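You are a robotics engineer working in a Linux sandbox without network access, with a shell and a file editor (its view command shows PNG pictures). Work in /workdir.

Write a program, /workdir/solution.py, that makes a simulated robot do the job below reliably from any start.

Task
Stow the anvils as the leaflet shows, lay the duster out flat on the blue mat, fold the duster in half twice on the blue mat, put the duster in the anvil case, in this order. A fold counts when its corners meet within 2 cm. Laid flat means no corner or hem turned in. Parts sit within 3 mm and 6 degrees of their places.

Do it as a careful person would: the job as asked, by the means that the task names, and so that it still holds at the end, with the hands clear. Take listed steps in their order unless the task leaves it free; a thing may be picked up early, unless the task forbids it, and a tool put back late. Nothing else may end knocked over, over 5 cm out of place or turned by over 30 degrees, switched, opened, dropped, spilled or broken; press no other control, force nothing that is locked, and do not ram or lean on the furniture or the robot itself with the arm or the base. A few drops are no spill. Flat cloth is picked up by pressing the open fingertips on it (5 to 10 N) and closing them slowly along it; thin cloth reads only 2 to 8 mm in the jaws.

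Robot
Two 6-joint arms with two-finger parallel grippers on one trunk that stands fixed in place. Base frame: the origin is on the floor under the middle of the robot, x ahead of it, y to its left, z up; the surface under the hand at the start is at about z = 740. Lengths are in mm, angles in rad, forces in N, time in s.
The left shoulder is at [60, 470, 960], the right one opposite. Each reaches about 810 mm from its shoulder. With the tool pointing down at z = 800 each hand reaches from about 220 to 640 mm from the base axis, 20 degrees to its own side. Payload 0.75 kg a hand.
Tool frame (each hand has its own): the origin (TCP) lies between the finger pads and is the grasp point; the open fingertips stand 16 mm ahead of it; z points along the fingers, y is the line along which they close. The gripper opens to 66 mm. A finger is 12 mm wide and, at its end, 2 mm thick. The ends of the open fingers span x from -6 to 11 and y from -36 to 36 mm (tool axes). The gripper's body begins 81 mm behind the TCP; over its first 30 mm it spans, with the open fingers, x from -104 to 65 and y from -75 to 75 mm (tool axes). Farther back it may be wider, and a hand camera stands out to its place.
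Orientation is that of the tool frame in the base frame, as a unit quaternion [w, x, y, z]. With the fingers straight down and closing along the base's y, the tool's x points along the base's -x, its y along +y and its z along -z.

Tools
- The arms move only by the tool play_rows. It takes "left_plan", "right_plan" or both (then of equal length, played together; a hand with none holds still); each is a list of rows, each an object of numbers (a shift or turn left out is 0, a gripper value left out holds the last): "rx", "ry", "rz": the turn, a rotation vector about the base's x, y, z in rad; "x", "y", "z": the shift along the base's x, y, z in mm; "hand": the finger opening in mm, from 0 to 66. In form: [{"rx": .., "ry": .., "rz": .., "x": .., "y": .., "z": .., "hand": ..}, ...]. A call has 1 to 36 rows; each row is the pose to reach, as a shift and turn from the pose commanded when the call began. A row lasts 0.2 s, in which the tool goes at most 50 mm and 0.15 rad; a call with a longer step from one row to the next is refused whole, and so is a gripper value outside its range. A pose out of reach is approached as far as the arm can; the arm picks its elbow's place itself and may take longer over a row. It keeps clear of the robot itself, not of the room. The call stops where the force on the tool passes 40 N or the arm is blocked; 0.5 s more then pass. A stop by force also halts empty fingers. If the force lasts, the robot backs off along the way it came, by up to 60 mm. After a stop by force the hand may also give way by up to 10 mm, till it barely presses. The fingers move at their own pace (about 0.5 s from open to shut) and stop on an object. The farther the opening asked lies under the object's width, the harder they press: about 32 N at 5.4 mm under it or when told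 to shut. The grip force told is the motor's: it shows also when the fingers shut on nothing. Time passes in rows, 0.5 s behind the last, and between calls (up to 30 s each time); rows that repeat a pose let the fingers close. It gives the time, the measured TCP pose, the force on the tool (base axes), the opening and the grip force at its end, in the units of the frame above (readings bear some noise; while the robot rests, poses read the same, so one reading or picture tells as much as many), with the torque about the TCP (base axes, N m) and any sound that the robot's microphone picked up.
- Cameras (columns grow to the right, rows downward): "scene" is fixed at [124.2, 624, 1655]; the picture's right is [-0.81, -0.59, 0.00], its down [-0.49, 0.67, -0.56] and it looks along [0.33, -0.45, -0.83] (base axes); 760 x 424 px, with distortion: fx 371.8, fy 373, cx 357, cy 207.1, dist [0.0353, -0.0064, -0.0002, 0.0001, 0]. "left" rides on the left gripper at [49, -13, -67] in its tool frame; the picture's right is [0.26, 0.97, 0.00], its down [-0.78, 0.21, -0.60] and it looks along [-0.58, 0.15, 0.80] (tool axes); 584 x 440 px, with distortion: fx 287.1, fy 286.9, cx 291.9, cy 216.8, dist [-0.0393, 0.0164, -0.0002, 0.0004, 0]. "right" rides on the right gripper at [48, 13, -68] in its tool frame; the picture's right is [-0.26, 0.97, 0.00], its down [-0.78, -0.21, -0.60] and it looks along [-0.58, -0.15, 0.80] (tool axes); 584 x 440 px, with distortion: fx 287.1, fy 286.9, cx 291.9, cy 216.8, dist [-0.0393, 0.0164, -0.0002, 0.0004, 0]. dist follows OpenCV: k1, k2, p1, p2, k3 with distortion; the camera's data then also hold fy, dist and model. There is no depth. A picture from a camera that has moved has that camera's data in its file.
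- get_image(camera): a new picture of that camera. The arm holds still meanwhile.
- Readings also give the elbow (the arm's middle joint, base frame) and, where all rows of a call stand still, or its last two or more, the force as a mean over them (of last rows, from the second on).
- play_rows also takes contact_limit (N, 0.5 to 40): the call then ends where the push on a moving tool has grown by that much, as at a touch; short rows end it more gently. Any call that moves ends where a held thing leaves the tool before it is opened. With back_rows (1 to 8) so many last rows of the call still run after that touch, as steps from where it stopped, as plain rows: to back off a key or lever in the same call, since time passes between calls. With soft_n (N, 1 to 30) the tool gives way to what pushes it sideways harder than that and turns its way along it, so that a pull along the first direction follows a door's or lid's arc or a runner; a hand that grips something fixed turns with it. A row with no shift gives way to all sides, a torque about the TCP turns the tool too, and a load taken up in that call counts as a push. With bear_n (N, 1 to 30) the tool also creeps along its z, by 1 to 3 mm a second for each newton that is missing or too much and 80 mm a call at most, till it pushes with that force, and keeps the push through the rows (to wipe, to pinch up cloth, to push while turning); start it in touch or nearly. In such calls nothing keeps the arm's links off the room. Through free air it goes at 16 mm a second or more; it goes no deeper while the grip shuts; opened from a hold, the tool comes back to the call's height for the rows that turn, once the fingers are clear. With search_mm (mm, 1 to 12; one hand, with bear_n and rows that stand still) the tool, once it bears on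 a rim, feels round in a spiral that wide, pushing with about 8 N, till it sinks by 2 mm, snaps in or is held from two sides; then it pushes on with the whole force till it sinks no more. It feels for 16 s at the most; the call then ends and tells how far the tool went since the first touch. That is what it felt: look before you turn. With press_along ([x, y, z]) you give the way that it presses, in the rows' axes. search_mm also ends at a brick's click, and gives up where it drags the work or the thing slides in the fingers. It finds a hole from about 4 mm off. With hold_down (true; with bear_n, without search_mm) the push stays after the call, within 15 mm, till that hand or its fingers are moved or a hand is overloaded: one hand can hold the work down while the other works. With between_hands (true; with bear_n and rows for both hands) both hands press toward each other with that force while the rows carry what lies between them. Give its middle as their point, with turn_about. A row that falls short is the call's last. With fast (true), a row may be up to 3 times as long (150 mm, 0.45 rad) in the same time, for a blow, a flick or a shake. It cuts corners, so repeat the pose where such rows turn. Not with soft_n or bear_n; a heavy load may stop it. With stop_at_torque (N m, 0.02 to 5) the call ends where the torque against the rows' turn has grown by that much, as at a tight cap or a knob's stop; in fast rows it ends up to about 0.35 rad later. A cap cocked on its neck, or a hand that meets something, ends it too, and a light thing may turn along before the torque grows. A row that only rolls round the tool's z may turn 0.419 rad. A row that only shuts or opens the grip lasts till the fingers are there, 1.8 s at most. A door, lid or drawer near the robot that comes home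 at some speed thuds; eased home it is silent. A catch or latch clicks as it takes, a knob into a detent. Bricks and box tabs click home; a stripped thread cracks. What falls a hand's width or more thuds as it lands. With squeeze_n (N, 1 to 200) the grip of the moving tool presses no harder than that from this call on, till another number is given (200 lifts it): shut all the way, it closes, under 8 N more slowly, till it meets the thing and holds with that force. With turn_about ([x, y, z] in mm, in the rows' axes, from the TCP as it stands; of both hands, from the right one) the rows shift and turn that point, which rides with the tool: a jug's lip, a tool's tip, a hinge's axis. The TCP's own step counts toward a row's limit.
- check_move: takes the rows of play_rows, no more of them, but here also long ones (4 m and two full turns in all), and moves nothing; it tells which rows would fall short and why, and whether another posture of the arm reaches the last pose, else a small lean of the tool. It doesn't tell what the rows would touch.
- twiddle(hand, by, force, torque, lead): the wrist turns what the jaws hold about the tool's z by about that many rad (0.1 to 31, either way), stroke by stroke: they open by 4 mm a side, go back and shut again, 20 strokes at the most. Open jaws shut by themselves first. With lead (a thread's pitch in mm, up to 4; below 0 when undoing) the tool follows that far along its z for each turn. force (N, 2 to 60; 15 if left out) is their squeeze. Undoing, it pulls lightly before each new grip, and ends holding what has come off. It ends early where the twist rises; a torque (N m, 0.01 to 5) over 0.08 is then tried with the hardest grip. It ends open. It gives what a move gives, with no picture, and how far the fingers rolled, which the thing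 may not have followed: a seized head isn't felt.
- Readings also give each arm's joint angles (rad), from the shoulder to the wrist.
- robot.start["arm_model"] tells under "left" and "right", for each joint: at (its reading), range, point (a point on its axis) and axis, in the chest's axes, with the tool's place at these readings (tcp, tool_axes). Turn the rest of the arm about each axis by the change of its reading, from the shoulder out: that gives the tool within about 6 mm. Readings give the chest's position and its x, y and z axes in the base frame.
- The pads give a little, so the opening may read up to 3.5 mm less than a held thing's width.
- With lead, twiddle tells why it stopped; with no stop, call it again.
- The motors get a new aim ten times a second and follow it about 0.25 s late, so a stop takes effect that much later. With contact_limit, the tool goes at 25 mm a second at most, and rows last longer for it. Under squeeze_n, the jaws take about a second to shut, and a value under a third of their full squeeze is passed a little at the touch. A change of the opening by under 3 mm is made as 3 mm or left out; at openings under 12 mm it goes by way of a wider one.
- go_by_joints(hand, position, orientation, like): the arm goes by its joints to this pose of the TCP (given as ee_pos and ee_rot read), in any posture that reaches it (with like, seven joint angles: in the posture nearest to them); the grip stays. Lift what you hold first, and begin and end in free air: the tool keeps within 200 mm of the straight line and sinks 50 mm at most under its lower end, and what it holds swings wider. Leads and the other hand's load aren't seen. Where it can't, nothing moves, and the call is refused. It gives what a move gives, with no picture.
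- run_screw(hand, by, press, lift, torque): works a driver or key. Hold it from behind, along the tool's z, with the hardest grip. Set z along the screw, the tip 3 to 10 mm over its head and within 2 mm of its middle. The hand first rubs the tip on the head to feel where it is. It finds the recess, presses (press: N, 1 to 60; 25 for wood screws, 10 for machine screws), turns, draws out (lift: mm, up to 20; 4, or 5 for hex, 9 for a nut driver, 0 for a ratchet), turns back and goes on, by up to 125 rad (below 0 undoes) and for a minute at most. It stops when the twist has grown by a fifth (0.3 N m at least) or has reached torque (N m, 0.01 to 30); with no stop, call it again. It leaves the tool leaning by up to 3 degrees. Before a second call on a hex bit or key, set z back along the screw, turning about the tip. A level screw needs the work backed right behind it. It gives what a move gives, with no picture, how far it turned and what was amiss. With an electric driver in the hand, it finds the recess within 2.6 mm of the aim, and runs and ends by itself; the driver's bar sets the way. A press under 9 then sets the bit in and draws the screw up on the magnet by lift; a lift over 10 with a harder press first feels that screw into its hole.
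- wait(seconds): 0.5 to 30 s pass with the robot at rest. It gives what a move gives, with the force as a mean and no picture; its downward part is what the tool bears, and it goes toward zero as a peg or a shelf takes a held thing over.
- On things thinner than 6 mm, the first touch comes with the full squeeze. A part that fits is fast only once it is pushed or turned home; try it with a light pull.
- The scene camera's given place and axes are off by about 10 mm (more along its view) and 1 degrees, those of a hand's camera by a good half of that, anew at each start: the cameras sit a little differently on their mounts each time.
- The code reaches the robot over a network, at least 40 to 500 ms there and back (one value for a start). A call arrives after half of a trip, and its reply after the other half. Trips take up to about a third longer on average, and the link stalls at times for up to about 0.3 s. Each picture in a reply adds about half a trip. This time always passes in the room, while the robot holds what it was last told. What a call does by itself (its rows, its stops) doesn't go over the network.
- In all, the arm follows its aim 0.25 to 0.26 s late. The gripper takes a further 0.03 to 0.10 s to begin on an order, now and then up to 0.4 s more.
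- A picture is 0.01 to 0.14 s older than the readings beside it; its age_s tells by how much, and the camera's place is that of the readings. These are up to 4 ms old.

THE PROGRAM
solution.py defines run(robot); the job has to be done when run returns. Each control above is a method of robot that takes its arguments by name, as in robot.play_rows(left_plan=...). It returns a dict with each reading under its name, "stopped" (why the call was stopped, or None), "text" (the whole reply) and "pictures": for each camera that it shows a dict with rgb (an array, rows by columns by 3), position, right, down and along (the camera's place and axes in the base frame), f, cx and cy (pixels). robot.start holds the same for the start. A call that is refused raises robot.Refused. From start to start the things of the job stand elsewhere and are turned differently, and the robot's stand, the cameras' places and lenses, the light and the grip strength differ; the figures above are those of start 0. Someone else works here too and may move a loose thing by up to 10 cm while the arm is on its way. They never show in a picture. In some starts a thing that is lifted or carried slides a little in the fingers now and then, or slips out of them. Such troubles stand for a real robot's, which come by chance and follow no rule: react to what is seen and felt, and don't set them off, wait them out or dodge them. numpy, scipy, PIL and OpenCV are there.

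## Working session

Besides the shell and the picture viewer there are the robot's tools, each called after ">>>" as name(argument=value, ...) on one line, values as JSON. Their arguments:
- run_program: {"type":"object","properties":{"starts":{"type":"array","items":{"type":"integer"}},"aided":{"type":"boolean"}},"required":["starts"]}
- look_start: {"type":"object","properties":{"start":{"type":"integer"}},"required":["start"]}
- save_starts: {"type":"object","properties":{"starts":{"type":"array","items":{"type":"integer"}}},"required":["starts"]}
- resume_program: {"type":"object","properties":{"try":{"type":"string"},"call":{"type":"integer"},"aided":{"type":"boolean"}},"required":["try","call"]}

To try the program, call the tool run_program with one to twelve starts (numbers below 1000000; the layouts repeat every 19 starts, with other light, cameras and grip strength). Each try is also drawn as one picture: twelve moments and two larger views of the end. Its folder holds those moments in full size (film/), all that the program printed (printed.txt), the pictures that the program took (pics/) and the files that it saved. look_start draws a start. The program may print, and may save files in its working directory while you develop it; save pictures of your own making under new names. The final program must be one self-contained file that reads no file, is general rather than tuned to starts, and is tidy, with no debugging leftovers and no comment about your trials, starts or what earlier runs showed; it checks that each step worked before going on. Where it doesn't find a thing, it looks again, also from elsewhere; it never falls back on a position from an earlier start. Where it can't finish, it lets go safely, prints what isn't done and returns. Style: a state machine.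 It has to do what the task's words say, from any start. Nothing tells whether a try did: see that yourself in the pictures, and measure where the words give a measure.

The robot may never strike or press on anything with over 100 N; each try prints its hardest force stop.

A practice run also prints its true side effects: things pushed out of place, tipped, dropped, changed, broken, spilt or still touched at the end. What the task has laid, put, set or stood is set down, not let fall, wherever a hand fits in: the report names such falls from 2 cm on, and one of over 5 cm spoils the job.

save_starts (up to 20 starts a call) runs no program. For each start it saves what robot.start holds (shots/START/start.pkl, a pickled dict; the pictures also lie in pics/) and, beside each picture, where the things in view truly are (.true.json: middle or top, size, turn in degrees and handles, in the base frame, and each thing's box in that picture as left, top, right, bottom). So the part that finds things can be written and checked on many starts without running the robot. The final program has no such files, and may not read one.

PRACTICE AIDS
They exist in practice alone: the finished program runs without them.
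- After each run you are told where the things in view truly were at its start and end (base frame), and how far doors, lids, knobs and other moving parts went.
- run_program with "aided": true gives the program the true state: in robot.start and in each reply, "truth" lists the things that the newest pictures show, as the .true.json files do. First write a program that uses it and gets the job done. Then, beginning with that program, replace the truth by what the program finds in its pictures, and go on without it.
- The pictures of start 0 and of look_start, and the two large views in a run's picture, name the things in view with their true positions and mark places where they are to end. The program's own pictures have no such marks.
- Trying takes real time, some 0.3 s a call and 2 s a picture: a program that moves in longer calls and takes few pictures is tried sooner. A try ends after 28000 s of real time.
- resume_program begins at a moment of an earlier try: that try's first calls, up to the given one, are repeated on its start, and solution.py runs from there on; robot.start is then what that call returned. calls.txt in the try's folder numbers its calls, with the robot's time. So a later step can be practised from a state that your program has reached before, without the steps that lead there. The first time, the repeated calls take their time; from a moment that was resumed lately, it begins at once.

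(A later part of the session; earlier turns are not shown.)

```bash
cd /workdir && cat src/55_tow.py src/60_duster.py src/70_job.py
```

```text
# ---------------------------------------------------------------- the duster


def square_depth(points, half):
    """How far complex points lie inside a square about the origin."""
    return half - np.maximum(abs(points.real), abs(points.imag))


class Towing:
    """Plans strokes of a pressed fingertip that tow the open duster to a place on the mat.

    Points are complex numbers in the mat's frame; a pose is the cloth's middle and its turn.
    """

    # A towed cloth swings round like a trailer; this is its radius of gyration under friction.
    GYRATION = 108.0
    STEP, MOST_STEPS, MOST_STROKES, BEAM = 10.0, 24, 5, 80
    NORMALS = np.repeat(1j ** np.arange(4), 5)
    HEMS = NORMALS * (1 + 1j * np.tile(np.linspace(-1, 1, 5), 4)) * CLOTH / 2
    CORNERS = HEMS[::5]

    def __init__(self, places, goal):
        self.mat = places.mat
        self.arms = list(places.arms.values())
        self.shoulders = self.number([arm.shoulder for arm in self.arms])
        self.goal = self.number(goal) + self.CORNERS * np.exp(-1j * self.mat[2])
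        moves = np.array([
            (1j**side * (1 + 1j * share) * (CLOTH / 2 - inset), np.exp(1j * angle * DEG))
            for side, share, inset, angle in product(
                range(4), (-1, -0.6, -0.3, 0, 0.3, 0.6), (9, 20), range(0, 360, 6)
            )
            if inset > 10 or share == -1
        ])  # fmt: skip
        ahead = ((self.CORNERS - moves[:, :1]) / moves[:, 1:]).real.max(axis=1)
        self.spots, self.ways = moves[ahead < 55].T[..., None]
        # Towed by a hem instead of a corner, the cloth is sheared; it rucks along one diagonal.
        off_corner = abs(self.spots - self.CORNERS).min(axis=1, keepdims=True) / 45
        self.shear = np.minimum(off_corner, abs(self.spots.real + self.spots.imag) / 113) ** 4

    def number(self, points):
        return to_own(self.mat, points) @ [1, 1j, 0]

    def point(self, number):
        return to_base(self.mat, (number.real, number.imag, MAT_TOP))

    def miss(self, middle, spin):
        """How far the farthest corner is from its goal."""
        return abs(middle + spin * self.CORNERS - self.goal).max(axis=-1, keepdims=True)

    def risk(self, before, after, tip, way):
        """How likely a step from one pose to another is to ruck the cloth."""
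        old, new = (middle + spin * self.HEMS for middle, spin in (before, after))
        normals = after[1] * self.NORMALS
        # What lies ahead of the fingertip is pushed, and may roll under.
        pushed = np.maximum(((new - tip) / way).real.max(axis=1) - 26, 0) / 20
        # A leading hem climbs the mat's edge only at a slant, and catches on the mat's corners.
        climbs = (square_depth(old, MAT_HALF) < 0) & (square_depth(new, MAT_HALF) >= 0)
        leads = ((new - old) / normals).real > 0
        slant = abs(np.where(abs(new.real) > abs(new.imag), normals.imag, normals.real))
        caught = climbs * leads * np.maximum(0.45 - slant, 0) / 0.05
        posts = self.CORNERS * 2 * MAT_HALF / CLOTH
        covered = [square_depth((posts - middle) / spin, CLOTH / 2) for middle, spin in (before, after)]
        swept = np.maximum(np.diff(np.clip(covered, -18, 4), axis=0)[0], 0) + (abs(covered[1]) < 12)
        astray = np.maximum(np.maximum(new.imag, -new.real - 20) - MAT_HALF, 0).max(axis=1) / 3
        askew = np.maximum(abs(np.angle(after[1][:, 0])) - 0.6, 0) / 0.03
        return (askew**2 + pushed**2 + (caught**2).sum(axis=1) + 0.5 * swept.sum(axis=1) + astray**2)[:, None]

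    def strokes(self, middle, spin, cost, move):
        """Tow from poses by moves; yields after each step who goes on, their poses and costs."""
        spot, way = self.spots[move], spin * self.ways[move]
        tip = middle + spin * spot
        able = (abs(tip - self.shoulders) < 700) & (square_depth(tip, MAT_HALF) > 5.5)
        cost = cost + 3 + 2 * (square_depth(spot, CLOTH / 2) < 10)
        index = np.arange(len(move))
        for _ in range(self.MOST_STEPS):
            # A hand that leans out to reach far can only be drawn back.
            reach = np.maximum(abs(tip - self.shoulders), 590)
            tip = tip + self.STEP * way
            able = able & (abs(tip - self.shoulders) < reach) & (cost < 300)
            index, able, middle, spin, cost, spot, way, tip = (
                each[able.any(axis=1)] for each in (index, able, middle, spin, cost, spot, way, tip)
            )
            lever = (np.conj(spin * spot) * way).imag
            before = middle, spin
            spin = spin * np.exp(1j * self.STEP * lever / (abs(spot) ** 2 + self.GYRATION**2))
            middle = tip - spin * spot
            cost = cost + 0.1 + self.shear[move[index]] + self.risk(before, (middle, spin), tip, way)
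            arm = np.where(able, abs(tip - self.shoulders), np.inf).argmin(axis=1)
            yield index, middle, spin, cost, np.c_[arm, tip]

    def first_stroke(self, place, outline):
        """The arm, start and end of the first of the strokes that lead to the goal most safely."""
        middle = np.full((1, 1), self.number(place))
        spin = np.full((1, 1), np.exp(1j * (place[2] - self.mat[2])))
        starts = (middle + spin * self.spots)[:, 0]
        move = np.flatnonzero([outline.depth(self.point(start)) > 5 for start in starts])
        pose, cost, first, options = 0 * move, np.zeros((1, 1)), None, []
        for _ in range(self.MOST_STROKES):
            steps = self.strokes(middle[pose], spin[pose], cost[pose], move)
            index, middle, spin, cost, ends = map(np.concatenate, zip(*steps))
            if not len(index):
                break
            first = np.c_[ends, starts[move[index]]] if first is None else first[pose[index]]
            miss = np.maximum(self.miss(middle, spin) - 5, 0)
            options.append(((cost + miss).min(), first[(cost + miss).argmin()]))
            order = np.argsort((cost + 0.12 * miss)[:, 0])
            cells = np.round(np.c_[middle / 25, np.angle(spin) / 0.1])[order]
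            best = order[np.sort(np.unique(cells.view(float), axis=0, return_index=True)[1])[: self.BEAM]]
            pose, move = np.reshape(np.meshgrid(best, np.arange(len(self.spots))), (2, -1))
        if not options:
            return None
        arm, end, start = min(options, key=lambda option: option[0])[1]
        self.cost = min(o[0] for o in options)
        return self.arms[int(arm.real)], self.point(start), self.point(end)


def pinch_hold(arm, point, across, facing, tilt=0.0, lean=0.0):
    """A hold that closes along across, with both tips on the cloth, tilted as far as reach needs.

    Of the two ways to turn the hand it takes the one nearer to the heading facing. With lean,
    the finger ahead along across stands higher than the other.
    """
    yaw = facing + wrap(heading(across) + np.pi / 2 - facing, np.pi)
    options = [(each, 0.0) for each in np.arange(tilt, 34 * DEG, DEG)]
    options += [(34 * DEG, share) for share in np.linspace(0, 1, 21)]
    for each, share in options:
        axes = turn(np.cross(across, UP) * lean) @ tool_axes(yaw, each)
        axes = turn(UP * share * wrap(arm.bearing(point) - yaw)) @ axes
        if arm.spare(point, axes) > 0 or tilt < 0:
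            break
    return point, axes


def fold_line(firsts, seconds):
    """A point on the line that best mirrors some corners onto others, and the way across it."""
    firsts, seconds = np.array(firsts), np.array(seconds)
    middle = (firsts + seconds).mean(axis=0) / 2

    def miss(across):
        return (length(firsts - 2 * np.outer((firsts - middle) @ across, across) - seconds) ** 2).sum()

    angles = heading((seconds - firsts).sum(axis=0)) + np.linspace(-0.1, 0.1, 81)
    return middle, min(map(toward, angles), key=miss)


class DusterStates:
    """The states that lay out, fold and stow the duster. Each returns the next state."""

    def __init__(self, rig, then):
        self.rig, self.then = rig, then
        self.left, self.right = (rig.arms[side] for side in SIDES)
        self.places = rig.calibration
        mat = self.places.mat
        # Off the robot's middle, where one arm can reach past the other.
        self.goal = np.array([mat[0] - 47, np.copysign(np.clip(abs(mat[1]), 70, 90), mat[1]), 0.0])
        self.towing = Towing(self.places, self.goal)
        self.middle = to_base(mat, (-20, -MAT_HALF - 60, MAT_TOP))
        self.outline = None
        self.stage = self.check_flat
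        self.tows = 0
        self.holds = {}

    # Looking.

    def survey(self, z=MAT_TOP + 1, height=313.0):
        """Look at the duster from as many places as it takes to see all of its outline."""
        arm, other = (self.left, self.right) if self.middle[1] > -30 else (self.right, self.left)
        self.rig.park(other)
        outline, targets = Outline(self.places.mat, z), [self.middle]
        elsewhere = [to_base(self.places.mat, (0, y, z)) for y in (-300, 0, 150 * arm.sign)]
        for _ in range(6):
            point = at_height(targets[-1] + (-0.39 * height, 10 * arm.sign, 0), MAT_TOP + height)
            point[:2] = np.clip(point[0], 270, 480), arm.sign * max(arm.sign * point[1], -40)
            self.rig.reach({arm: (point, tool_axes(-0.26 * arm.sign, -0.06))}, OPEN)
            outline.add(self.rig.look(arm))
            unseen = outline.points[outline.hidden] if outline.area > 4000 else np.array(elsewhere)
            if not len(unseen):
                break
            targets.append(unseen[cdist(unseen, targets).min(axis=1).argmax()])
        if outline.area < 4000:
            raise GiveUp("the duster is nowhere to be seen")
        self.outline, self.middle = outline, outline.middle()
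        return outline.corners()

    def glance(self, arm, z=MAT_TOP + 1):
        """The part of the outline that a hand sees from just above its hold."""
        outline = Outline(self.places.mat, z).add(self.rig.look(arm))
        if outline.area < 1000:
            raise Hitch("the duster is not under the hand")
        return outline

    def place(self):
        """The open duster's x, y and yaw, from its left hem."""
        far, near = self.outline.corners()[:2]
        along = level(far - near)
        return np.r_[((far + near) / 2 + np.cross(along, UP) * CLOTH / 2)[:2], heading(along)]

    # Moving.

    def stroke(self, arm, start, end, step=10.0):
        """Slide the cloth under the shut fingertips from one point to another."""
        start, end = at_height(start, MAT_TOP), at_height(end, MAT_TOP)
        trailing = -6 * DEG if arm.distance(end) > arm.distance(start) else 6 * DEG
        holds = {arm: (start, tool_axes(arm.bearing(start) - 0.3 * arm.sign, trailing))}
        self.rig.park(self.left if arm is self.right else self.right)
        self.rig.reach(moved(holds, UP * 50), 0)
        self.rig.touch(holds, 3.0)
        self.rig.carry(holds, moved(holds, end - start + 12 * unit(end - start)), step=step)
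        self.rig.rise(holds, 50)

    def pinch(self, holds):
        """Press the open fingertips on the cloth and shut them."""
        self.rig.touch(holds, 5.0)
        self.rig.grip(holds, [0, 0])
        self.take_hold(holds)

    def take_hold(self, holds):
        self.holds = holds
        for arm in holds:
            arm.press = 0.0
        self.check_hold()

    def check_hold(self):
        if any(arm.gap < 0.8 for arm in self.holds):
            raise Hitch("the fingers hold no cloth")

    def release(self, gap=40.0):
        arms, self.holds = list(self.holds), {}
        self.rig.grip(arms, [gap])
        self.rig.rise(arms, 60)

    def drape(self, end, way, taut=0.0):
        """Lift the held line till both halves hang, and sweep it along a way down to a point."""
        first, second = (point for point, _ in self.holds.values())
        holds = {
            arm: (point + taut * unit(2 * point - first - second), axes)
            for arm, (point, axes) in self.holds.items()
        }
        swing = turn(UP * wrap(heading(way) + np.pi / 2 - heading(first - second), np.pi))
        last = {
            arm: (at_height(end + swing @ (point - (first + second) / 2), MAT_TOP), swing @ axes)
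            for arm, (point, axes) in holds.items()
        }
        sweep = ((165, 146), (135, 116), (85, 72), (35, 30), (0, 9))
        stages = [moved(last, UP * height - way * back) for back, height in sweep]
        self.rig.carry(self.holds, moved(holds, UP * 140), stages[0])
        self.rig.wait(1.0)
        self.check_hold()
        self.rig.carry(*stages, step=12)
        self.middle = at_height(end - way * CLOTH / 4, MAT_TOP)
        self.release()

    def let_go(self):
        """Lay back what is held after a hitch; returns the state to go on with."""
        holding = {arm: hold for arm, hold in self.holds.items() if arm.gap > 0.8}
        if holding:
            self.rig.line({arm: arm.tip_pose(*hold) for arm, hold in moved(self.holds, UP * 8).items()})
        if self.holds:
            self.release()
        low = [arm for arm in (self.left, self.right) if arm.tip()[2] < MAT_TOP + 45]
        if low:
            self.rig.rise(low, 60)
        return self.stage

    # Laying it flat.

    def lift_corner(self):
        """Take the left hem near its leading corner and carry that over the mat's edge."""
        arm, corners = self.right, self.outline.corners()[:2]
        onto = to_own(self.places.mat, corners)[:, 1] + MAT_HALF
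        corner, tail = corners[np.argsort(-onto)]
        along = level(tail - corner)
        inward = np.cross(along, UP) * np.sign(along[0])
        shift = (50 - onto.max()) * ((0, 1, 0) + along * np.clip(0.64 + 1.6 * along[1], 0, 0.8))

        def hold():
            point = at_height(corner + 14 * inward + 30 * along, BENCH + 1)
            return {arm: pinch_hold(arm, point, inward, arm.bearing(point), lean=2.5 * DEG)}

        self.rig.reach(moved(hold(), UP * 60), 40)
        corner = self.glance(arm).corner(unit(-inward - along))
        holds = hold()
        self.pinch(holds)
        path = (0, 5, 28), shift + UP * 30, shift + (0, 40, 8)
        self.rig.carry(holds, *(moved(holds, np.array(by)) for by in path), step=10)
        self.release(56)
        self.middle = self.middle + shift
        return self.check_flat

    def check_flat(self):
        corners, place = self.survey(), self.place()
        spans = length(corners[:2] - corners[2:]) / np.sqrt(2)
        if spans.min() < CLOTH - 8 and to_own(self.places.mat, corners)[:, 1].min() > BENCH_RIGHT + 20:
            return self.smooth_duster
        off = (place[:2] - self.goal[:2]) * (1, np.sign(self.goal[1]))
        if length(off) > 15 or off[0] - off[1] > 10 or abs(place[2]) > 4 * DEG:
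            return self.tow_duster
        return self.fold_once

    def tow_duster(self):
        place = self.place()
        stroke = self.towing.first_stroke(place, self.outline)
        if stroke is None:
            return self.lift_corner
        self.stroke(*stroke)
        self.middle = at_height(place + 0.8 * (stroke[2] - stroke[1]), MAT_TOP)
        return self.check_flat

    def smooth_duster(self):
        """Draw out the diagonal that a ruck shortens."""
        corners, options = self.outline.corners(), []
        for index, arm in product(range(4), (self.left, self.right)):
            span = corners[index] - corners[index - 2]
            start = corners[index] - 26 * level(span)
            end = start + level(span) * min(CLOTH * np.sqrt(2) - length(span) + 25, 90)
            inside = self.places.mat_depth(np.array([start, end])).min()
            if inside > 7 and arm.distance(end) < np.clip(arm.distance(start), 600, 700):
                options.append((length(span) - 0.02 * inside, arm, start, end))
        if not options:
            return self.tow_duster
        self.stroke(*min(options, key=lambda option: option[0])[1:], step=7)
        return self.check_flat

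    # Folding it.

    def fold_once(self):
        far_left, near_left, near_right, far_right = self.outline.corners()
        near, far = (self.right, self.left) if self.goal[1] > 0 else (self.left, self.right)
        middle, across = fold_line([far_right, near_right], [far_left, near_left])
        along, middle = np.cross(across, UP), at_height(middle, MAT_TOP)
        holds = {far: pinch_hold(far, middle + 124 * along, across, 0.0)}
        tilt = np.clip(np.arccos(-holds[far][1][2, 2]) - 4 * DEG, 8 * DEG, 22 * DEG)
        holds[near] = pinch_hold(near, middle - 122 * along, across, 0.0, tilt)
        self.rig.reach(moved(holds, UP * 60), 36)
        if not 8 < self.glance(far).depth(holds[far][0]) < 40:
            raise Hitch("the duster has moved")
        self.pinch(holds)
        self.drape(np.array([self.goal[0], 45 if self.goal[1] > 0 else -100, 0]), toward(-np.pi / 2))
        self.stage = self.check_first_fold
        return self.stage

    def check_first_fold(self):
        self.survey(MAT_TOP + 2)
        return self.fold_twice

    def fold_twice(self):
        far, near = self.outline.corners()[:2]
        middle, across = at_height((near + far) / 2, MAT_TOP), level(far - near)
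        along = np.cross(across, UP)
        hem, crease = self.outline.edge(middle, -along), self.outline.edge(middle, along)

        def holds():
            return {
                self.right: pinch_hold(self.right, crease - 13 * along + UP, across, np.pi / 2, 22 * DEG),
                self.left: pinch_hold(self.left, hem + 9 * along, across, np.pi / 2, -20 * DEG),
            }

        self.rig.reach(moved(holds(), UP * 40), 38)
        closer = self.glance(self.left).edge(hem, -along)
        if length(closer - hem) > 10:
            raise Hitch("the duster has moved")
        hem = closer
        self.pinch(holds())
        aside = min(np.clip((hem + crease)[1] / 2, -30, 30), self.places.mat[1] + MAT_HALF - 100)
        self.drape(np.array([self.goal[0] - 100, aside, 0]), toward(np.pi), V.get('taut', 5))
        self.stage = self.check_second_fold
        return self.stage

    def check_second_fold(self):
        self.middle[1] = max(self.middle[1], -25)
        self.survey(MAT_TOP + 6, 190)
        return self.stow_duster

    # Putting it away.

    def stow_duster(self):
        """Gather the four corners against one finger, so that they stay together, and carry them."""
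        arm, rig = self.left, self.rig
        outward = toward(self.outline.yaw() + np.pi / 4)
        deep, wide = V.get('deep', 50), V.get('wide', 58)

        def hold(point, axes, gap):
            return {arm: (point + axes[:, 1] * gap / 2, axes)}

        def slide_fingers(point, axes, gaps):
            rig.follow({arm: [arm.tip_pose(*hold(point, axes, max(gap, 4))[arm]) for gap in gaps]}, gaps)

        inner = at_height(self.outline.corner(outward) - deep * outward, MAT_TOP + 5)
        _, axes = pinch_hold(arm, inner + 25 * outward, -outward, -np.pi / 4, lean=V.get('lean', 0.08))
        rig.reach(moved(hold(inner, axes, wide), UP * 50), wide)
        closer = at_height(self.glance(arm, MAT_TOP + 4).corner(outward) - deep * outward, inner[2])
        if length(closer - inner) > 15:
            raise Hitch("the duster has moved")
        rig.touch(hold(closer, axes, wide), 5.0)
        slide_fingers(closer, axes, [*range(wide - 5, 5, -5), 0, 0])
        holds = hold(closer, axes, 4)
        self.take_hold(holds)

        axes = turn(UP * (self.places.case[2] + np.pi / 4 - heading(outward))) @ axes
        sweep = V.get('sweep', ((135, 185), (110, 130), (70, 80), (30, 38), (0, 12)))
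        points = [to_base(self.places.case, (2 - back, 36 - back, FELT_TOP + z)) for back, z in sweep]
        stages = [hold(point, axes, 4) for point in points]
        lifts = [moved(holds, UP * z - outward * by) for by, z in ((25, 80), (60, 160), (60, 190))]
        rig.carry(holds, *lifts, stages[0])
        rig.wait(1.0)
        self.check_hold()
        rig.carry(*stages, step=12)
        slide_fingers(points[-1], axes, [14, 20, 26, 32, 38])
        self.holds, self.stage = {}, self.check_stowed
        rig.rise([arm], 90)
        return self.stage

    def check_stowed(self):
        self.middle = to_base(self.places.case, (-37, 0, FELT_TOP))
        self.survey(FELT_TOP + 6, 190)
        return self.then


# ---------------------------------------------------------------- the job


class Job:
    """The state machine. A state is a method that does one step and returns the next state."""

    MOST_VISITS, MOST_HITCHES = 24, 10

    def __init__(self, robot):
        self.robot, self.rig = robot, Rig(robot)
        self.anvils = self.duster = self.part = None

    def get_bearings(self):
        """Find the mat and the case, and learn the arms' errors by looking at them."""
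        rig, places = self.rig, self.rig.calibration
        views = {name: View(picture) for name, picture in self.robot.start["pictures"].items()}
        rig.white = {name: view.white for name, view in views.items()}
        for side in SIDES:
            places.fit_mount(side, views[side])
        mat = [(BLUE, MAT_TOP, -MAT_HALF, MAT_HALF, MAT_HALF)]
        case = [(FELT, FELT_TOP, -130, 56, 95), (WOOD, BLOCK_TOP, BLOCK_FRONT, CASE_BACK, CASE_HALF)]
        for name, parts in (("mat", mat), ("case", case)):
            place, _ = locate(views.values(), parts)
            if place is None:
                raise GiveUp(f"the {name} is nowhere to be seen")
            places.set_place(name, place)
        for side, arm in rig.arms.items():
            places.update(side, views[side])
        for arm in rig.arms.values():
            high = np.array([330, places.mat[1] / 2 + 230 * arm.sign, 1100])
            rig.take_aim(arm, arm.solve(high, tool_axes(-0.4 * arm.sign, -0.2)))
            rig.look(arm)
        for arm in reversed(rig.arms.values()):
            low = np.array([450, places.mat[1] * 0.3 + 120 * arm.sign, 920])
            rig.go({arm: arm.solve(low, tool_axes(-0.1 * arm.sign, 0.15))})
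            rig.look(arm)
            rig.park(rig.arms["right"])
        self.part = self.anvils = AnvilStates(rig, then=self.turn_to_duster)
        return self.anvils.find_anvil

    def turn_to_duster(self):
        self.part = self.duster = DusterStates(self.rig, then=None)
        return self.duster.check_flat

    def run(self):
        state, visits, hitches = self.get_bearings, Counter(), 0
        try:
            while state:
                visits[state] += 1
                if visits[state] > self.MOST_VISITS:
                    raise GiveUp(f"the step {state.__name__} doesn't succeed")
                try:
                    state = state()
                except (Hitch, self.robot.Refused) as hitch:
                    print(f"Hitch in {state.__name__}: {hitch}")
                    hitches += 1
                    if hitches > self.MOST_HITCHES or not self.part:
                        raise GiveUp(hitch) from hitch
                    state = self.part.let_go
        except GiveUp as reason:
            print(f"Stopped: {reason}.")
        self.rig.park(*self.rig.arms.values())


def run(robot):
    Job(robot).run()
```

```bash
cd /workdir && cat dev/full.py dev/rec.py dev/res.py mk.sh tr.sh top.py sc.py show.py; cat src/25_outline.py
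```

```text
# dev harness: logs truth around each state; never feeds it to the job
def print(*a): note('  [%d] PRINT' % REC.n(), *a)
def mine(p): return to_base(JOB.rig.calibration.mat, np.array(p, float) - [*REC.things['blue mat']['top'][:2], 0])
def tcorners(): return mine(REC.things['duster']['own_corners'])
def wrap_state(cls, name):
    f = getattr(cls, name)
    def g(self, *a, **k):
        n0 = REC.n()
        if name.startswith('check_') and cls is DusterStates:
            c = JOB.rig.calibration
            REC.extra['%s@%d' % (name, n0)] = dict(state=c.state.copy(), spread=c.spread.copy(), mounts=dict(c.mounts), holes=list(c.empty_holes), white=dict(JOB.rig.white), middle=self.middle.copy(), name=name,
                arms={s: dict(aim=x.aim, goal=x.goal.copy(), way=x.way.copy(), aim_known=x.aim_known) for s, x in c.arms.items()})
        r = f(self, *a, **k); out = []
        if name.startswith('check_') and cls is DusterStates:
            C = self.outline.corners(); out = [length(C - np.roll(C, 1, 0)).round(), length(C[:2] - C[2:]).round(), '%.1f' % (self.outline.area / 1000), self.middle[:2].round(), '%.0f' % (self.outline.yaw() / DEG)]
            if 'duster' in REC.things:
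                T = tcorners(); REC.extra['truth:%s@%d' % (name, n0)] = (C, T)
                if name == 'check_flat': out += ['top %.0f' % (REC.things['duster']['top_z'] - 744)]
                elif name == 'check_first_fold': out += ['D-A', (T[0] - T[3])[:2].round(), 'C-B', (T[1] - T[2])[:2].round()]
                else: out += ['DCB-A', *(T[:3] - T[3]).round(), 'MAX %.0f' % cdist(T, T).max()]
        if out or name in VERBOSE: note('%d' % n0, name.replace('check_', ''), *out, '' if out else getattr(r, '__name__', ''))
        if name == STOP and r != getattr(self, 'tow_duster', 0) and r != getattr(self, 'smooth_duster', 0): return None
        return r
    g.__name__ = name; setattr(cls, name, g)
VERBOSE = ('right_anvil', 'let_go', 'check_case', 'smooth_duster', 'lift_corner')
V = globals().get('V', {}); STOP = globals().get('STOP'); SKIP = globals().get('SKIP')
for cls in (AnvilStates, DusterStates):
    for name in list(vars(cls)):
        if name.startswith('check_') and name not in ('check_hold', 'check_seats') or name in VERBOSE: wrap_state(cls, name)
_held = AnvilStates.look_at_held
def _held2(self):
    b = self.held; _held(self); a = self.held; t = REC.things.get(a.name + ' anvil'); c = REC.things.get('anvil case')
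    if t:
        w = a.carried(ORIGIN, self.arm.pose()); p = to_base(self.places.case, to_own([*c['centre'][:2], (c['yaw'] + 90) * DEG], t['centre']))
        e = w.place + w.axes[:, 2] * (t['size'][2] / 2 - 24) - p
        if a is b or abs(e).max() > 2.5 or abs(w.lean / DEG - t['tilt']) > 2.5 or t['tilt'] > 2: note('  [%d] held' % REC.n(), a.name, 'kept' if a is b else '', 'change', a.middle - b.middle, 'err', e, 'lean %.0f' % (w.lean / DEG), t['tilt'])
AnvilStates.look_at_held = _held2
def probe(self, tag):
    REC.get_image(camera='scene'); T = tcorners(); P = [a.tip() for a in self.holds]
    if len(P) < 2: return
    n = level(np.cross(P[0] - P[1], UP)); M = T - 2 * np.outer((T - P[0]) @ n, n); one = self.stage.__name__ == 'check_flat'
    gaps = ['%s%.1f' % (a.side[0], a.gap) for a in self.holds]
    if tag == 'pinched': note('  pinched', *gaps, *((M[i] - T[j])[:2].round() for i, j in (((0, 3), (1, 2)) if one else ((3, 2), (0, 1)))), 'slid', np.array([(a.tip() - h[0]) @ n for a, h in self.holds.items()]).round())
    else: note('  hangs', *gaps, *((T[i] - T[j]).round() for i, j in (((0, 3), (1, 2)) if one else ((3, 2), (0, 1)))))
_hold = DusterStates.check_hold
def _hold2(self):
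    _hold(self)
    if globals().get('PROBE'): probe(self, 'pinched' if next(iter(self.holds)).tip()[2] < 770 else 'hangs')
DusterStates.check_hold = _hold2
_stroke = DusterStates.stroke
def _stroke2(self, arm, a, b, **k):
    note('  stroke', arm.side[0], to_own(self.place(), a)[:2].round(), '%.0f@%.0f' % (length(b - a), heading(b - a) / DEG), 'c%.0f' % getattr(self.towing, 'cost', 0)); _stroke(self, arm, a, b, **k)
DusterStates.stroke = _stroke2
Job.MOST_VISITS, Job.MOST_HITCHES = 12, 2
def main(robot):
    global JOB
    R = globals().get('RESUME')
    if R:
        JOB = Job(type('X', (), {'start': R['start']})); JOB.robot = JOB.rig.robot = robot; rig = JOB.rig; c = rig.calibration
        c.state[:] = R['state']; c.spread = R['spread']; c.mounts = R['mounts']; c.empty_holes = R['holes']; rig.white = R['white']; rig.wait(0.5)
        for s, d in R['arms'].items():
            for k, v in d.items(): setattr(rig.arms[s], k, v)
        robot.keep(R['start']); robot.extra['start'] = R['start']
        def again():
            JOB.turn_to_duster(); d = JOB.duster; d.middle = R['middle']; d.stage = getattr(d, R['name']); return d.stage
        JOB.get_bearings = again
    else:
        JOB = Job(robot)
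        if SKIP: AnvilStates.find_anvil = lambda self: self.then
    JOB.run()


import builtins, pickle, time, traceback
np.set_printoptions(suppress=True, linewidth=200, precision=1)
TRACE = open('trace.txt', 'w')
def note(*a): builtins.print(*a, file=TRACE, flush=True)
class Recorder:
    def __init__(s, robot):
        s._r = robot; s.start = robot.start; s.Refused = robot.Refused; s.last = robot.start
        s.log = [('start', s.pack(robot.start), {})]; s.extra = {}; s.things = {}; s.keep(robot.start)
    def keep(s, r):
        for t in r.get('truth') or []: s.things[t['name']] = t
    def pack(s, r):
        r = dict(r)
        r['pictures'] = {c: {**p, 'rgb': cv2.imencode('.png', p['rgb'])[1]} for c, p in r.get('pictures', {}).items()}
        return r
    def __getattr__(s, name):
        def call(**kw):
            r = getattr(s._r, name)(**kw); s.last = r; s.keep(r)
            s.log.append((name, s.pack(r), kw))
            odd = [l for l in r['text'].split('\n') if not l.startswith(('left_', 'right_', 'chest', 'clock', 'taken', 'stops so far')) and 'joints allow' not in l]
            if odd or r['stopped']: note('  [%d]' % (len(s.log) - 1), name, r['stopped'] or odd)
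            return r
        return call
    def n(s): return len(s.log) - 1
    def save(s):
        pickle.dump(s.log, open('log.pkl', 'wb')); pickle.dump(s.extra, open('extra.pkl', 'wb'))
REC = None
_update = Calibration.update
def _update2(self, side, view, *a, **k):
    m = _update(self, side, view, *a, **k)
    REC.extra[REC.n()] = dict(side=side, place=view.place, axes=view.axes, tool=view.tool, white=view.white, gap=self.arms[side].gap, matched=m,
                              state=self.state.copy(), spread=self.spread.copy(), mounts=dict(self.mounts), joints=self.arms[side].joints.copy(), holes=list(self.empty_holes),
                              arms={s: dict(aim=a.aim, goal=a.goal.copy(), way=a.way.copy(), aim_known=a.aim_known) for s, a in self.arms.items()})
    return m
Calibration.update = _update2
def run(robot):
    global REC
    REC = Recorder(robot); t = time.time()
    try: main(REC)
    except Exception: note(traceback.format_exc()); builtins.print(traceback.format_exc()[-40:])
    finally: REC.save()
def _box(x, y, z): return np.array(np.meshgrid(*[np.linspace(*v, 1 + int(np.ceil((v[1] - v[0]) / 14))) for v in (x, y, z)])).reshape(3, -1).T
def body(arm, q, gap):
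    p, ax, pv, al = arm.true_chain(q); cy = -13 if arm.side == 'left' else 13
    own = [_box((-35, 35), (-52, 52), (-135, -78)), _box((-104, -35), (-22, 22), (-135, -96)), _box((33, 65), (cy - 16, cy + 16), (-92, -60)), _box((-30, 30), (-30, 30), (-215, -135))]
    own += [np.linspace((4, s * gap / 2, 16), (x, s * (gap / 2 + 42), -78), 8) for s in (-1, 1) for x in (-36, 15)]
    P = np.vstack(own) @ ax.T + p; F = np.vstack([np.linspace(pv[2], pv[4], 14), np.linspace(pv[1], pv[2], 8)[3:]])
    return np.vstack([P, F]), np.r_[np.zeros(len(P)), np.full(len(F), 36)]
def boxdist(P, lo, hi): return length(np.maximum(0, np.maximum(np.array(lo) - P, P - np.array(hi))))
def clearance(cal, Q, gaps):
    from scipy.spatial.distance import cdist
    B = {s: body(a, Q[s], gaps[s]) for s, a in cal.arms.items()}
    out = {'arms': (cdist(B['left'][0], B['right'][0]) - B['left'][1][:, None] - B['right'][1]).min()}
    for s, (P, r) in B.items():
        out[s + ' platform'] = (boxdist(P, (-300, -700, 0), (200, 700, 830)) - r).min(); O = to_own(cal.case, P)
        out[s + ' case'] = min((boxdist(O, lo, hi) - r).min() for lo, hi in (((-138, -104, 0), (-130, 104, 776)), ((-138, -104, 0), (138, -96, 776)), ((-138, 96, 0), (138, 104, 776)), ((58, -104, 0), (138, 104, 780))))
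        out[s + ' leaflet'] = (705 + 0.3 * (P[:, 2] - 740) - P[:, 0] - r).min()
    return out
_play = Rig.play
def _play2(self, paths, gaps=None, **k):
    worst = {}; n = len(next(iter(paths.values())))
    for i in range(n):
        Q = {s: paths[a][i] if a in paths else a.joints for s, a in self.arms.items()}
        G = {s: max(a.gap, np.max(gaps)) if a in paths and gaps is not None else a.gap for s, a in self.arms.items()}
        for key, v in clearance(self.calibration, Q, G).items(): worst[key] = min(v, worst.get(key, 999))
    bad = {key: round(v) for key, v in worst.items() if v < (0.5 if 'case' in key and JOB.duster is None else 10)}
    if bad and bad != getattr(self, 'bad', 0): note('  [%d] CLOSE' % (REC.n() + 1), bad)
    self.bad = bad
    return _play(self, paths, gaps, **k)
Rig.play = _play2
import sys,base64,zlib; sys.path.insert(0,'/workdir/dev')
from util import *
# res.py run state [which]
L=load(sys.argv[1]); X=extra(sys.argv[1]); keys=[k for k in X if isinstance(k,str) and k.startswith(sys.argv[2])]; k=keys[int(sys.argv[3]) if len(sys.argv)>3 else -1]; d=dict(X[k]); print(keys,k)
st=dict(X.get('start') or L[0][1]); st.pop('pictures',None); d['start']=st
open('/workdir/tmp/resume.py','w').write('\nimport base64, zlib\nRESUME = pickle.loads(zlib.decompress(base64.b64decode(%r)))\n'%base64.b64encode(zlib.compress(pickle.dumps(d))))
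#!/bin/bash
cd /workdir; cat src/*.py dev/rec.py "$@" > solution.py
#!/bin/bash
for d in runs/$1*; do echo "== $d"; tail -n +${2:-1} $d/trace.txt | awk '/^Traceback/{t=1} t&&/^  /{if(/^  File/)l=$0; next} /^Traceback/{next} /^  stroke/{printf "%s -> ", substr($0,10); next} {if(t&&l){print l; l=""} print}' | sed 's/, /,/g; s/\. \+/ /g; s/\.\]/]/g; s/\[ \+/[/g; s/  \+/ /g' | cut -c1-${3:-150}; done
import sys; sys.path.insert(0,'/workdir/dev')
from util import *
source(globals())
# top.py span scale cols run:n,n ...   (top-down views, x up, y left); n may be a check state's name
ims=[];lab=[];S=float(sys.argv[1]);sc=float(sys.argv[2])
for a in sys.argv[4:]:
    r,ns=a.split(':')
    for d in sorted(glob.glob(f'/workdir/runs/{r}' if 'start' in r else f'/workdir/runs/{r}*')):
        d=d.split('/')[-1]; L=load(d); X=extra(d); keys=[k for k in X if isinstance(k,int)]
        for n in ns.split(','):
            if n.lstrip('-').isdigit(): n=int(n); n=keys[n] if n<0 else n
            else:
                m=[int(k.split('@')[1]) for k in X if isinstance(k,str) and k.startswith('check_'+n)]
                m=[k for k in keys if m and k>m[-1]]
                if not m: continue
                n=m[0]
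            v=view_of(L,X,n); o=Outline(v.mat,744).add(v); C=v.mine(v.truth['duster']['own_corners']) if 'duster' in v.truth else np.zeros((0,3))
            c=o.middle() if o.area else v.tool[0]
            g=np.arange(S/2,-S/2,-1/sc); Y,Xx=np.meshgrid(g+c[1],g+c[0]); im=np.clip(sample(v.colour,v.project(np.dstack([Xx,Y,0*Y+744])),cv2.INTER_CUBIC)*215,0,255).astype(np.uint8)
            for i,p in enumerate(C): cv2.circle(im,(int((S/2+c[1]-p[1])*sc),int((S/2+c[0]-p[0])*sc)),2,[(255,0,0),(0,160,0),(0,0,0),(255,0,255)][i],-1)
            ims.append(im); lab.append(f"{d.split('start')[-1]}:{n}")
sheet(ims,'/workdir/tmp/a.png',min(len(ims),int(sys.argv[3])),lab)
import sys; sys.path.insert(0,'/workdir/dev')
from util import *
# sc.py span px cols run:i,j  (i-th scene pictures, negative from the end), cropped round the duster
ims=[];lab=[];S=float(sys.argv[1]);px=int(sys.argv[2])
for a in sys.argv[4:]:
    r,ns=a.split(':')
    for d in sorted(glob.glob(f'/workdir/runs/{r}' if 'start' in r else f'/workdir/runs/{r}*')):
        d=d.split('/')[-1]; L=load(d); K=[n for n,l in enumerate(L) if 'scene' in l[1].get('pictures',{})]
        for i in map(int,ns.split(',')):
            n=K[max(i,-len(K))]; p=L[n][1]['pictures']['scene']; t=[o for o in L[n][1]['truth'] if o['name']=='duster']
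            X=np.array(t[0]['centre'] if t else [450,0,800])-p['position']; z=X@p['along']; u=p['cx']+p['f']*(X@p['right'])/z; v=p['cy']+p['f']*(X@p['down'])/z; s=p['f']/z*S/px
            ims.append(cv2.warpAffine(p['rgb'],np.array([[s,0,u-px/2*s],[0,s,v-px/2*s]]),(px,px),flags=cv2.WARP_INVERSE_MAP|cv2.INTER_CUBIC)); lab.append(f"{d.split('start')[-1]}:{n}")
sheet(ims,'/workdir/tmp/a.png',int(sys.argv[3]),lab)
import sys; sys.path.insert(0,'/workdir/dev')
from util import *
# show.py scale cols run[:from[:to[:cam]]] ...
ims=[];lab=[]
for a in sys.argv[3:]:
    a=a.split(':'); L=load(a[0])
    if len(a)>1 and ',' in a[1]: sel=[int(x) for x in a[1].split(',') if x]
    else: sel=range(int(a[1]) if len(a)>1 else 1,min(len(L),int(a[2])+1 if len(a)>2 else 9999))
    for n in sel:
        for c,p in L[n][1].get('pictures',{}).items():
            if len(a)>3 and c!=a[3]: continue
            im=p['rgb']
            if c=='scene':
                X=np.array([450,0,800])-p['position']; u=p['cx']+p['f']*(X@p['right'])/(X@p['along']); v=p['cy']+p['f']*(X@p['down'])/(X@p['along']); s=p['f']/(X@p['along'])*1.6
                im=cv2.warpAffine(im,np.array([[s,0,u-292*s],[0,s,v-220*s]]),(584,440),flags=cv2.WARP_INVERSE_MAP|cv2.INTER_CUBIC)
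            ims.append(im); lab.append(f"{a[0].split('start')[-1]}:{n}{c[0]}")
sheet(ims,'/workdir/tmp/a.png',int(sys.argv[2]),lab,float(sys.argv[1]))
class Outline:
    """The duster's outline on a level surface, pieced together from views on a 1 mm grid."""

    def __init__(self, mat, z):
        spans = np.arange(BENCH_FRONT - 6, 290), np.arange(BENCH_RIGHT, 480), [z]
        self.grid = to_base(mat, np.dstack(np.meshgrid(*spans)))
        self.cloth = np.zeros(self.grid.shape[:2], bool)
        self.range = np.full(self.cloth.shape, np.inf)
        self.points, self.hidden, self.area = np.zeros((0, 3)), np.zeros(0, bool), 0.0

    def add(self, view):
        """Take from a view the cells that no view has shown from about as near."""
        pixels = view.project(self.grid)
        distance = length(self.grid - view.place)
        fresh = view.shows(pixels) & (distance < 0.7 * self.range)
        yellow = sample(ndimage.binary_opening(view.has(YELLOW)).astype(np.float32), pixels)
        self.cloth[fresh], self.range[fresh] = yellow[fresh] > 0.5, distance[fresh]
        mask = cv2.morphologyEx(self.cloth.astype(np.uint8), cv2.MORPH_CLOSE, np.ones((3, 3)))
        loops = cv2.findContours(mask, cv2.RETR_EXTERNAL, cv2.CHAIN_APPROX_NONE)[0]
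        if loops:
            loop = max(loops, key=cv2.contourArea)
            cells = loop[:, 0, 1], loop[:, 0, 0]
            self.points, self.area = self.grid[cells], cv2.contourArea(loop)
            self.ranges = ndimage.minimum_filter(self.range, 5)[cells]
            self.hidden = ndimage.maximum_filter(np.isinf(self.range), 5)[cells]
        return self

    def middle(self):
        return (self.points.min(axis=0) + self.points.max(axis=0)) / 2

    def yaw(self):
        return wrap(cv2.minAreaRect(np.float32(self.points[:, :2]))[2] * DEG, np.pi / 2)

    def depth(self, point):
        """How far a point lies inside the outline."""
        return cv2.pointPolygonTest(np.float32(self.points[::3, :2]), point[:2].tolist(), True)

    def corner(self, way):
        """The corner that lies farthest along a way, with what the picture's blur takes off it."""
        out = self.points @ way
        tip = out > out.max() - 1.5
        if self.hidden[tip].any():
            raise Hitch("a corner of the duster is hidden")
        return self.points[tip].mean(axis=0) + way * (1.0 + self.ranges[tip].mean() / 250)

    def corners(self):
        """The far left, near left, near right and far right corner."""
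        angles = self.yaw() + np.arange(45, 360, 90) * DEG
        return np.array([self.corner(toward(angle)) for angle in angles])

    def edge(self, point, way):
        """Where the line through a point leaves the outline along a way."""
        offsets = self.points[~self.hidden] - point
        on_line = abs(offsets @ np.cross(way, UP)) < 8
        if not on_line.any():
            raise Hitch("an edge of the duster is hidden")
        return point + way * (offsets[on_line] @ way).max()
```

```bash
cd /workdir && cat src/20_view.py; cat start0/pics/000_scene.true.json 2>/dev/null | head -80; ls shots | head; ls runs | tail -20
```

```text
# ---------------------------------------------------------------- pictures


def sample(image, pixels, mode=cv2.INTER_LINEAR):
    """An image's values at a two-dimensional array of pixels."""
    pixels = np.clip(pixels, -999, 2999).astype(np.float32)
    return cv2.remap(image, pixels[..., 0], pixels[..., 1], mode)


def weights(misses, spread):
    """Least-squares weights that fade for outliers and allow for neighbours that err alike."""
    return 0.25 / spread**2 / (1 + (misses / (1.8 * spread)) ** 2) ** 2


class Edges:
    """Points on a model's edges, with the colour classes on their left and right."""

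    def __init__(self):
        self.points = np.zeros((0, 3))
        self.ways = np.zeros((0, 3))
        self.inner = np.zeros(0, np.uint8)
        self.outer = np.zeros(0, np.uint8)

    def add(self, points, ways, inner, outer):
        self.points = np.vstack([self.points, points])
        self.ways = np.vstack([self.ways, np.broadcast_to(ways, points.shape)])
        self.inner = np.r_[self.inner, np.full(len(points), inner, np.uint8)]
        self.outer = np.r_[self.outer, np.full(len(points), outer, np.uint8)]

    def add_line(self, start, end, inner, outer, step=8.0, margin=4.0):
        start, end = np.asarray(start, float), np.asarray(end, float)
        way = unit(end - start)
        count = int(length(end - start) / step)
        self.add(np.linspace(start + way * margin, end - way * margin, count), way, inner, outer)


class View:
    """An undistorted picture, its colours taken relative to the bench top's, and its camera."""

    def __init__(self, picture, white=None):
        self.focal = np.array([picture["f"], picture.get("fy", picture["f"])])
        self.centre = np.array([picture["cx"], picture["cy"]])
        self.size = np.array(picture["rgb"].shape[1::-1])
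        lens = np.vstack([np.c_[np.diag(self.focal), self.centre], [0, 0, 1]])
        maps = cv2.initUndistortRectifyMap(
            lens, np.array(picture.get("dist", np.zeros(5))), None, lens, self.size, cv2.CV_32FC1
        )
        rgb = cv2.remap(picture["rgb"], *maps, cv2.INTER_LINEAR, borderMode=cv2.BORDER_REPLICATE)
        self.place = np.array(picture["position"], float)
        self.axes = turn(turn_of(np.c_[picture["right"], picture["down"], picture["along"]]))
        self.pixels = np.dstack(np.meshgrid(*map(np.arange, self.size))).astype(float)
        self.fingers = np.zeros(rgb.shape[:2], bool)
        self.tool = None
        self.grains = {}

        sharp = rgb.astype(np.float32) + 4
        soft = cv2.GaussianBlur(sharp, (0, 0), 1.0)
        self.white = self.bench_colour(soft) if white is None else white
        self.colour = sharp / self.white
        soft /= self.white
        red = np.log(soft[..., 0] / soft[..., 1])
        blue = np.log(soft[..., 2] / soft[..., 1])
        self.light = light = soft.max(axis=2)
        self.classes = np.zeros(light.shape, np.uint8)
        for bit, mask in (
            (PALE, (abs(red) < 0.1) & (abs(blue) < 0.16) & (light > 0.45)),
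            (BLUE, (red < -0.2) & (blue > 0.26) & (light > 0.35)),
            (WOOD, (red > 0.14) & (blue < -0.12) & (blue > -2.2 * red) & (light > 0.15)),
            (FELT, (red < -0.11) & (blue < 0.15) & (blue > -0.25) & (light > 0.15) & (light < 0.8)),
            (YELLOW, (blue < -0.3) & (blue < -2.4 * red) & (red > -0.1) & (light > 0.35)),
            (DARK, light < 0.36),
            (LIT, light >= 0.36),
        ):
            self.classes[mask] |= bit

    def bench_colour(self, rgb):
        """The colour of the palest large surface where the bench is."""
        ground = self.ground(self.pixels, BENCH)
        near = (length(ground - at_height(self.place, BENCH)) < 450) & (ground[..., 0] < 700)
        colours = rgb[near] if near.sum() > 5000 else rgb.reshape(-1, 3)
        paleness = colours.min(axis=1)
        return np.median(colours[paleness > 0.8 * np.percentile(paleness, 97)], axis=0)

    def has(self, bits):
        return (self.classes & bits) > 0

    @cached_property
    def scenery(self):
        """The pixels of the fingers and of straight edges too long to be an anvil's."""
        mask = self.fingers.astype(np.uint8)
        for channel in (0, 2):
            grey = np.uint8(np.clip(200 * np.sqrt(self.colour[..., channel]), 0, 255))
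            lines = cv2.createLineSegmentDetector().detect(grey)[0]
            for ends in np.reshape([] if lines is None else lines, (-1, 2, 2)):
                if length(np.subtract(*self.ground(ends, WALL_TOP))) > 36:
                    cv2.line(mask, *ends.round().astype(int).tolist(), 1, 5)
        return mask > 0

    def grain(self, step):
        """Each pixel's edge strength (0 to 1) at its doubled heading, for a search in such steps."""
        blur = 0.75 * 2 ** (min(max(round(2 * np.log2(step)), 0), 5) / 2.5)
        if blur not in self.grains:
            image = cv2.GaussianBlur(np.sqrt(self.colour), (0, 0), blur)
            down, across = np.gradient(image * np.float32(blur), axis=(0, 1))
            power = (down**2 + across**2).sum(axis=2)
            peak = ndimage.maximum_filter(power, 1 + 2 * round(2 * blur))
            grain = np.dstack([(down**2 - across**2).sum(axis=2), -2 * (down * across).sum(axis=2)])
            shading = ndimage.grey_opening(power, 3 + 2 * round(2 * blur))
            floor = 0.008**2 + 3 * np.median(power) + 6 * shading
            grain *= (~self.scenery / np.sqrt((power + floor) * (peak + floor)))[..., None]
            self.grains[blur] = grain.astype(np.float32)
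        return self.grains[blur]

    def project(self, points):
        own = (np.asarray(points, float) - self.place) @ self.axes
        pixels = own[..., :2] / np.maximum(own[..., 2:], 1.0) * self.focal + self.centre
        return np.where(own[..., 2:] > 15, pixels, -999.0)

    def ground(self, pixels, z):
        """Where the rays through pixels meet the level z."""
        flat = (np.asarray(pixels, float) - self.centre) / self.focal
        rays = flat @ self.axes[:, :2].T + self.axes[:, 2]
        return self.place + rays * (z - self.place[2]) / np.minimum(rays[..., 2:], -1e-3)

    def shows(self, pixels, margin=4):
        """Which pixels lie in the picture and off the fingers."""
        inside = ((pixels > margin) & (pixels < self.size - 1 - margin)).all(axis=-1)
        column, row = np.moveaxis(np.clip(pixels, 0, self.size - 1).round().astype(int), -1, 0)
        return inside & ~self.fingers[row, column]

    def slopes(self, points, normals):
        """How far each point's pixel goes along its normal for a shift of the point."""
        own = (points - self.place) @ self.axes
        scaled = normals * self.focal / own[:, 2:]
        return np.c_[scaled, -(scaled * own[:, :2]).sum(axis=1) / own[:, 2]] @ self.axes.T

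    def find(self, edges, reach):
        """Seek the edges across their way: which were found, their pixels and their normals."""
        pixels = self.project(edges.points)
        along = unit(self.project(edges.points + edges.ways) - pixels)
        normals = np.c_[-along[:, 1], along[:, 0]]
        steps = np.arange(-reach - 4, reach + 5)
        lines = pixels[:, None] + normals[:, None] * steps[:, None]
        classes = sample(self.classes, lines, cv2.INTER_NEAREST)
        colours = sample(self.colour, lines)

        def beside(values, by):
            return values[:, 4 + by : len(steps) - 4 + by]

        inner = beside(classes, -3) & edges.inner[:, None] > 0
        if reach <= 8:
            shade = beside(colours, -3)[..., 0] < 0.62 * beside(colours, 3)[..., 0]
            inner |= (edges.inner == 0)[:, None] & shade
        outer = classes & edges.outer[:, None] > 0
        change = unit(beside(colours, 3) - beside(colours, -3))
        steepness = ((beside(colours, 1) - beside(colours, -1)) * change).sum(axis=2)
        fits = inner & beside(outer, 3) & beside(outer, 4) & self.shows(beside(lines, 0))
        steepness[~fits] = 0
        best = steepness.argmax(axis=1)
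        each = np.arange(len(best))
        window = colours[each[:, None], best[:, None] + np.arange(1, 8)]
        rise = np.maximum(np.diff((window * change[each, best][:, None]).sum(axis=2)), 0) ** 2
        shift = best - reach + rise @ np.arange(-2.5, 3) / (rise.sum(axis=1) + 1e-9)
        found = steepness[each, best] > 0.02
        return found, (pixels + normals * shift[:, None])[found], normals[found]

    def misses(self, points, pixels, normals):
        """Misses of found edges, their slopes by the points and by the camera's shift and turn."""
        slopes = self.slopes(points, normals)
        misses = ((pixels - self.project(points)) * normals).sum(axis=1)
        return misses, slopes, -np.c_[slopes, np.cross(points - self.place, slopes)]


def finger_edges(gap):
    """The outline of the fingers as their camera sees it, in the tool frame."""
    edges = Edges()
    for sign in (-1, 1):
        for line in (
            [(-17.0, 4.25, -30.0), (-1.0, 0.0, 16.0)],
            [(-1.0, 0.0, 16.0), (9.0, 0.0, 15.9)],
            [(8.8, 2.0, 16.0), (16.3, 16.9, -20.0)],
        ):
            ends = ((np.array(line) + [0, gap / 2, 0]) * [1, sign, 1])[::-sign]
            edges.add_line(*ends, DARK, LIT, step=1.5, margin=2.0)
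    return edges


def finger_mask(view, gap):
    """The pixels that the fingers hide."""
    corners = np.array(
        [(-1, 0, 16), (9, 0, 16), (9, 2, 16), (-1, 2, 16), (-38, 10, -90), (19.5, 23, -35),
         (19.5, 4.7, -35), (-38, 45, -90), (12, 45, -60)], float
    )  # fmt: skip
    place, axes = view.tool
    mask = np.zeros(view.light.shape, np.uint8)
    for sign in (-1, 1):
        pixels = view.project(((corners + [0, gap / 2, 0]) * [1, sign, 1]) @ axes.T + place)
        pixels = pixels[pixels[:, 0] != -999]
        cv2.fillConvexPoly(mask, cv2.convexHull(pixels.round().astype(np.int32)), 1)
    return cv2.dilate(mask, np.ones((9, 9), np.uint8)) > 0


def sides_of(front, back, half):
    corners = [(front, -half), (back, -half), (back, half), (front, half)]
    return list(zip(corners, corners[1:] + corners[:1]))


def faces(side, eye):
    """Whether a rectangle's side turns its outside to the eye."""
    (x0, y0), (x1, y1) = side
    return (y1 - y0) * (eye[0] - x0) > (x1 - x0) * (eye[1] - y0)


def mat_edges(eye):
    """The mat's outline as seen from the eye, both in the mat's frame."""
    edges = Edges()
    for side in sides_of(-MAT_HALF, MAT_HALF, MAT_HALF):
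        z = BENCH if faces(side, eye) else MAT_TOP
        edges.add_line((*side[0], z), (*side[1], z), BLUE, PALE)
    return edges


def case_edges(eye, holes):
    """The outlines of the case, its felt and its empty holes, in the case's frame."""
    edges = Edges()
    tray = sides_of(-CASE_BACK, BLOCK_FRONT, CASE_HALF)
    block = sides_of(BLOCK_FRONT, CASE_BACK, CASE_HALF)
    for sides, top in ((tray[:1] + tray[2:], WALL_TOP), (block[:3], BLOCK_TOP)):
        for side in sides:
            z = BENCH if faces(side, eye) else top
            edges.add_line((*side[0], z), (*side[1], z), WOOD, PALE | BLUE)
    rim = sides_of(CASE_WALL - CASE_BACK, BLOCK_FRONT, CASE_HALF - CASE_WALL)
    felt = sides_of(CASE_WALL - CASE_BACK + 1.3, BLOCK_FRONT - 2.4, CASE_HALF - CASE_WALL - 1.2)
    for side, low, top in zip(rim, felt, (WALL_TOP, BLOCK_TOP, WALL_TOP, WALL_TOP)):
        side, z = (side, top) if faces(side, eye) else (low, FELT_TOP)
        edges.add_line((*side[0], z), (*side[1], z), FELT, WOOD)
    ring = np.array([toward(angle) for angle in np.arange(20) * np.pi / 10])
    for name in holes:
        centre = (HOLE_X, HOLE_Y[name], BLOCK_TOP - 1)
        edges.add(centre + ring * HOLE_RADIUS, np.cross(UP, ring), 0, WOOD)
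    return edges


def locate(views, parts):
    """The rough x, y and yaw of a thing made of coloured boxes, and how well it matches.

    Each part is a colour class, a height and the box's front, back and half width.
    """
    cell = 6.0
    grid = np.dstack(np.meshgrid(np.arange(-600, 600, cell), np.arange(-600, 600, cell), [0.0]))
    best = (0.0, None)
    for yaw in np.arange(-30, 31, 5) * DEG:
        ground = to_base((450, 100, yaw), grid)
        score = (ground[..., 0] > 300) * (1 - 0.15 * abs(yaw))
        for bit, z, front, back, half in parts:
            votes = np.zeros(grid.shape[:2], np.float32)
            for view in views:
                seen = sample(view.classes, view.project(ground + UP * z), cv2.INTER_NEAREST)
                votes += 1.0 * (seen & bit > 0) - 1.0 * (seen & ((PALE | BLUE | WOOD) & ~bit) > 0)
            box = (round((back - front) / cell), round(2 * half / cell))
            votes = np.roll(cv2.blur(votes, box), -round((front + back) / 2 / cell), axis=1)
            score *= np.maximum(votes, 0) ** (1 / len(parts))
        if score.max() > best[0]:
            best = (score.max(), np.r_[ground.reshape(-1, 3)[score.argmax(), :2], yaw])
    return best[1], best[0]


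0
1
10
11
12
13
14
15
16
17
036_start0
036_start13
036_start3
036_start5
036_start7
036_start8
037_start0
037_start1
037_start10
037_start13
037_start18
037_start2
037_start5
037_start7
038_start0
038_start13
038_start18
038_start3
038_start5
038_start7
```

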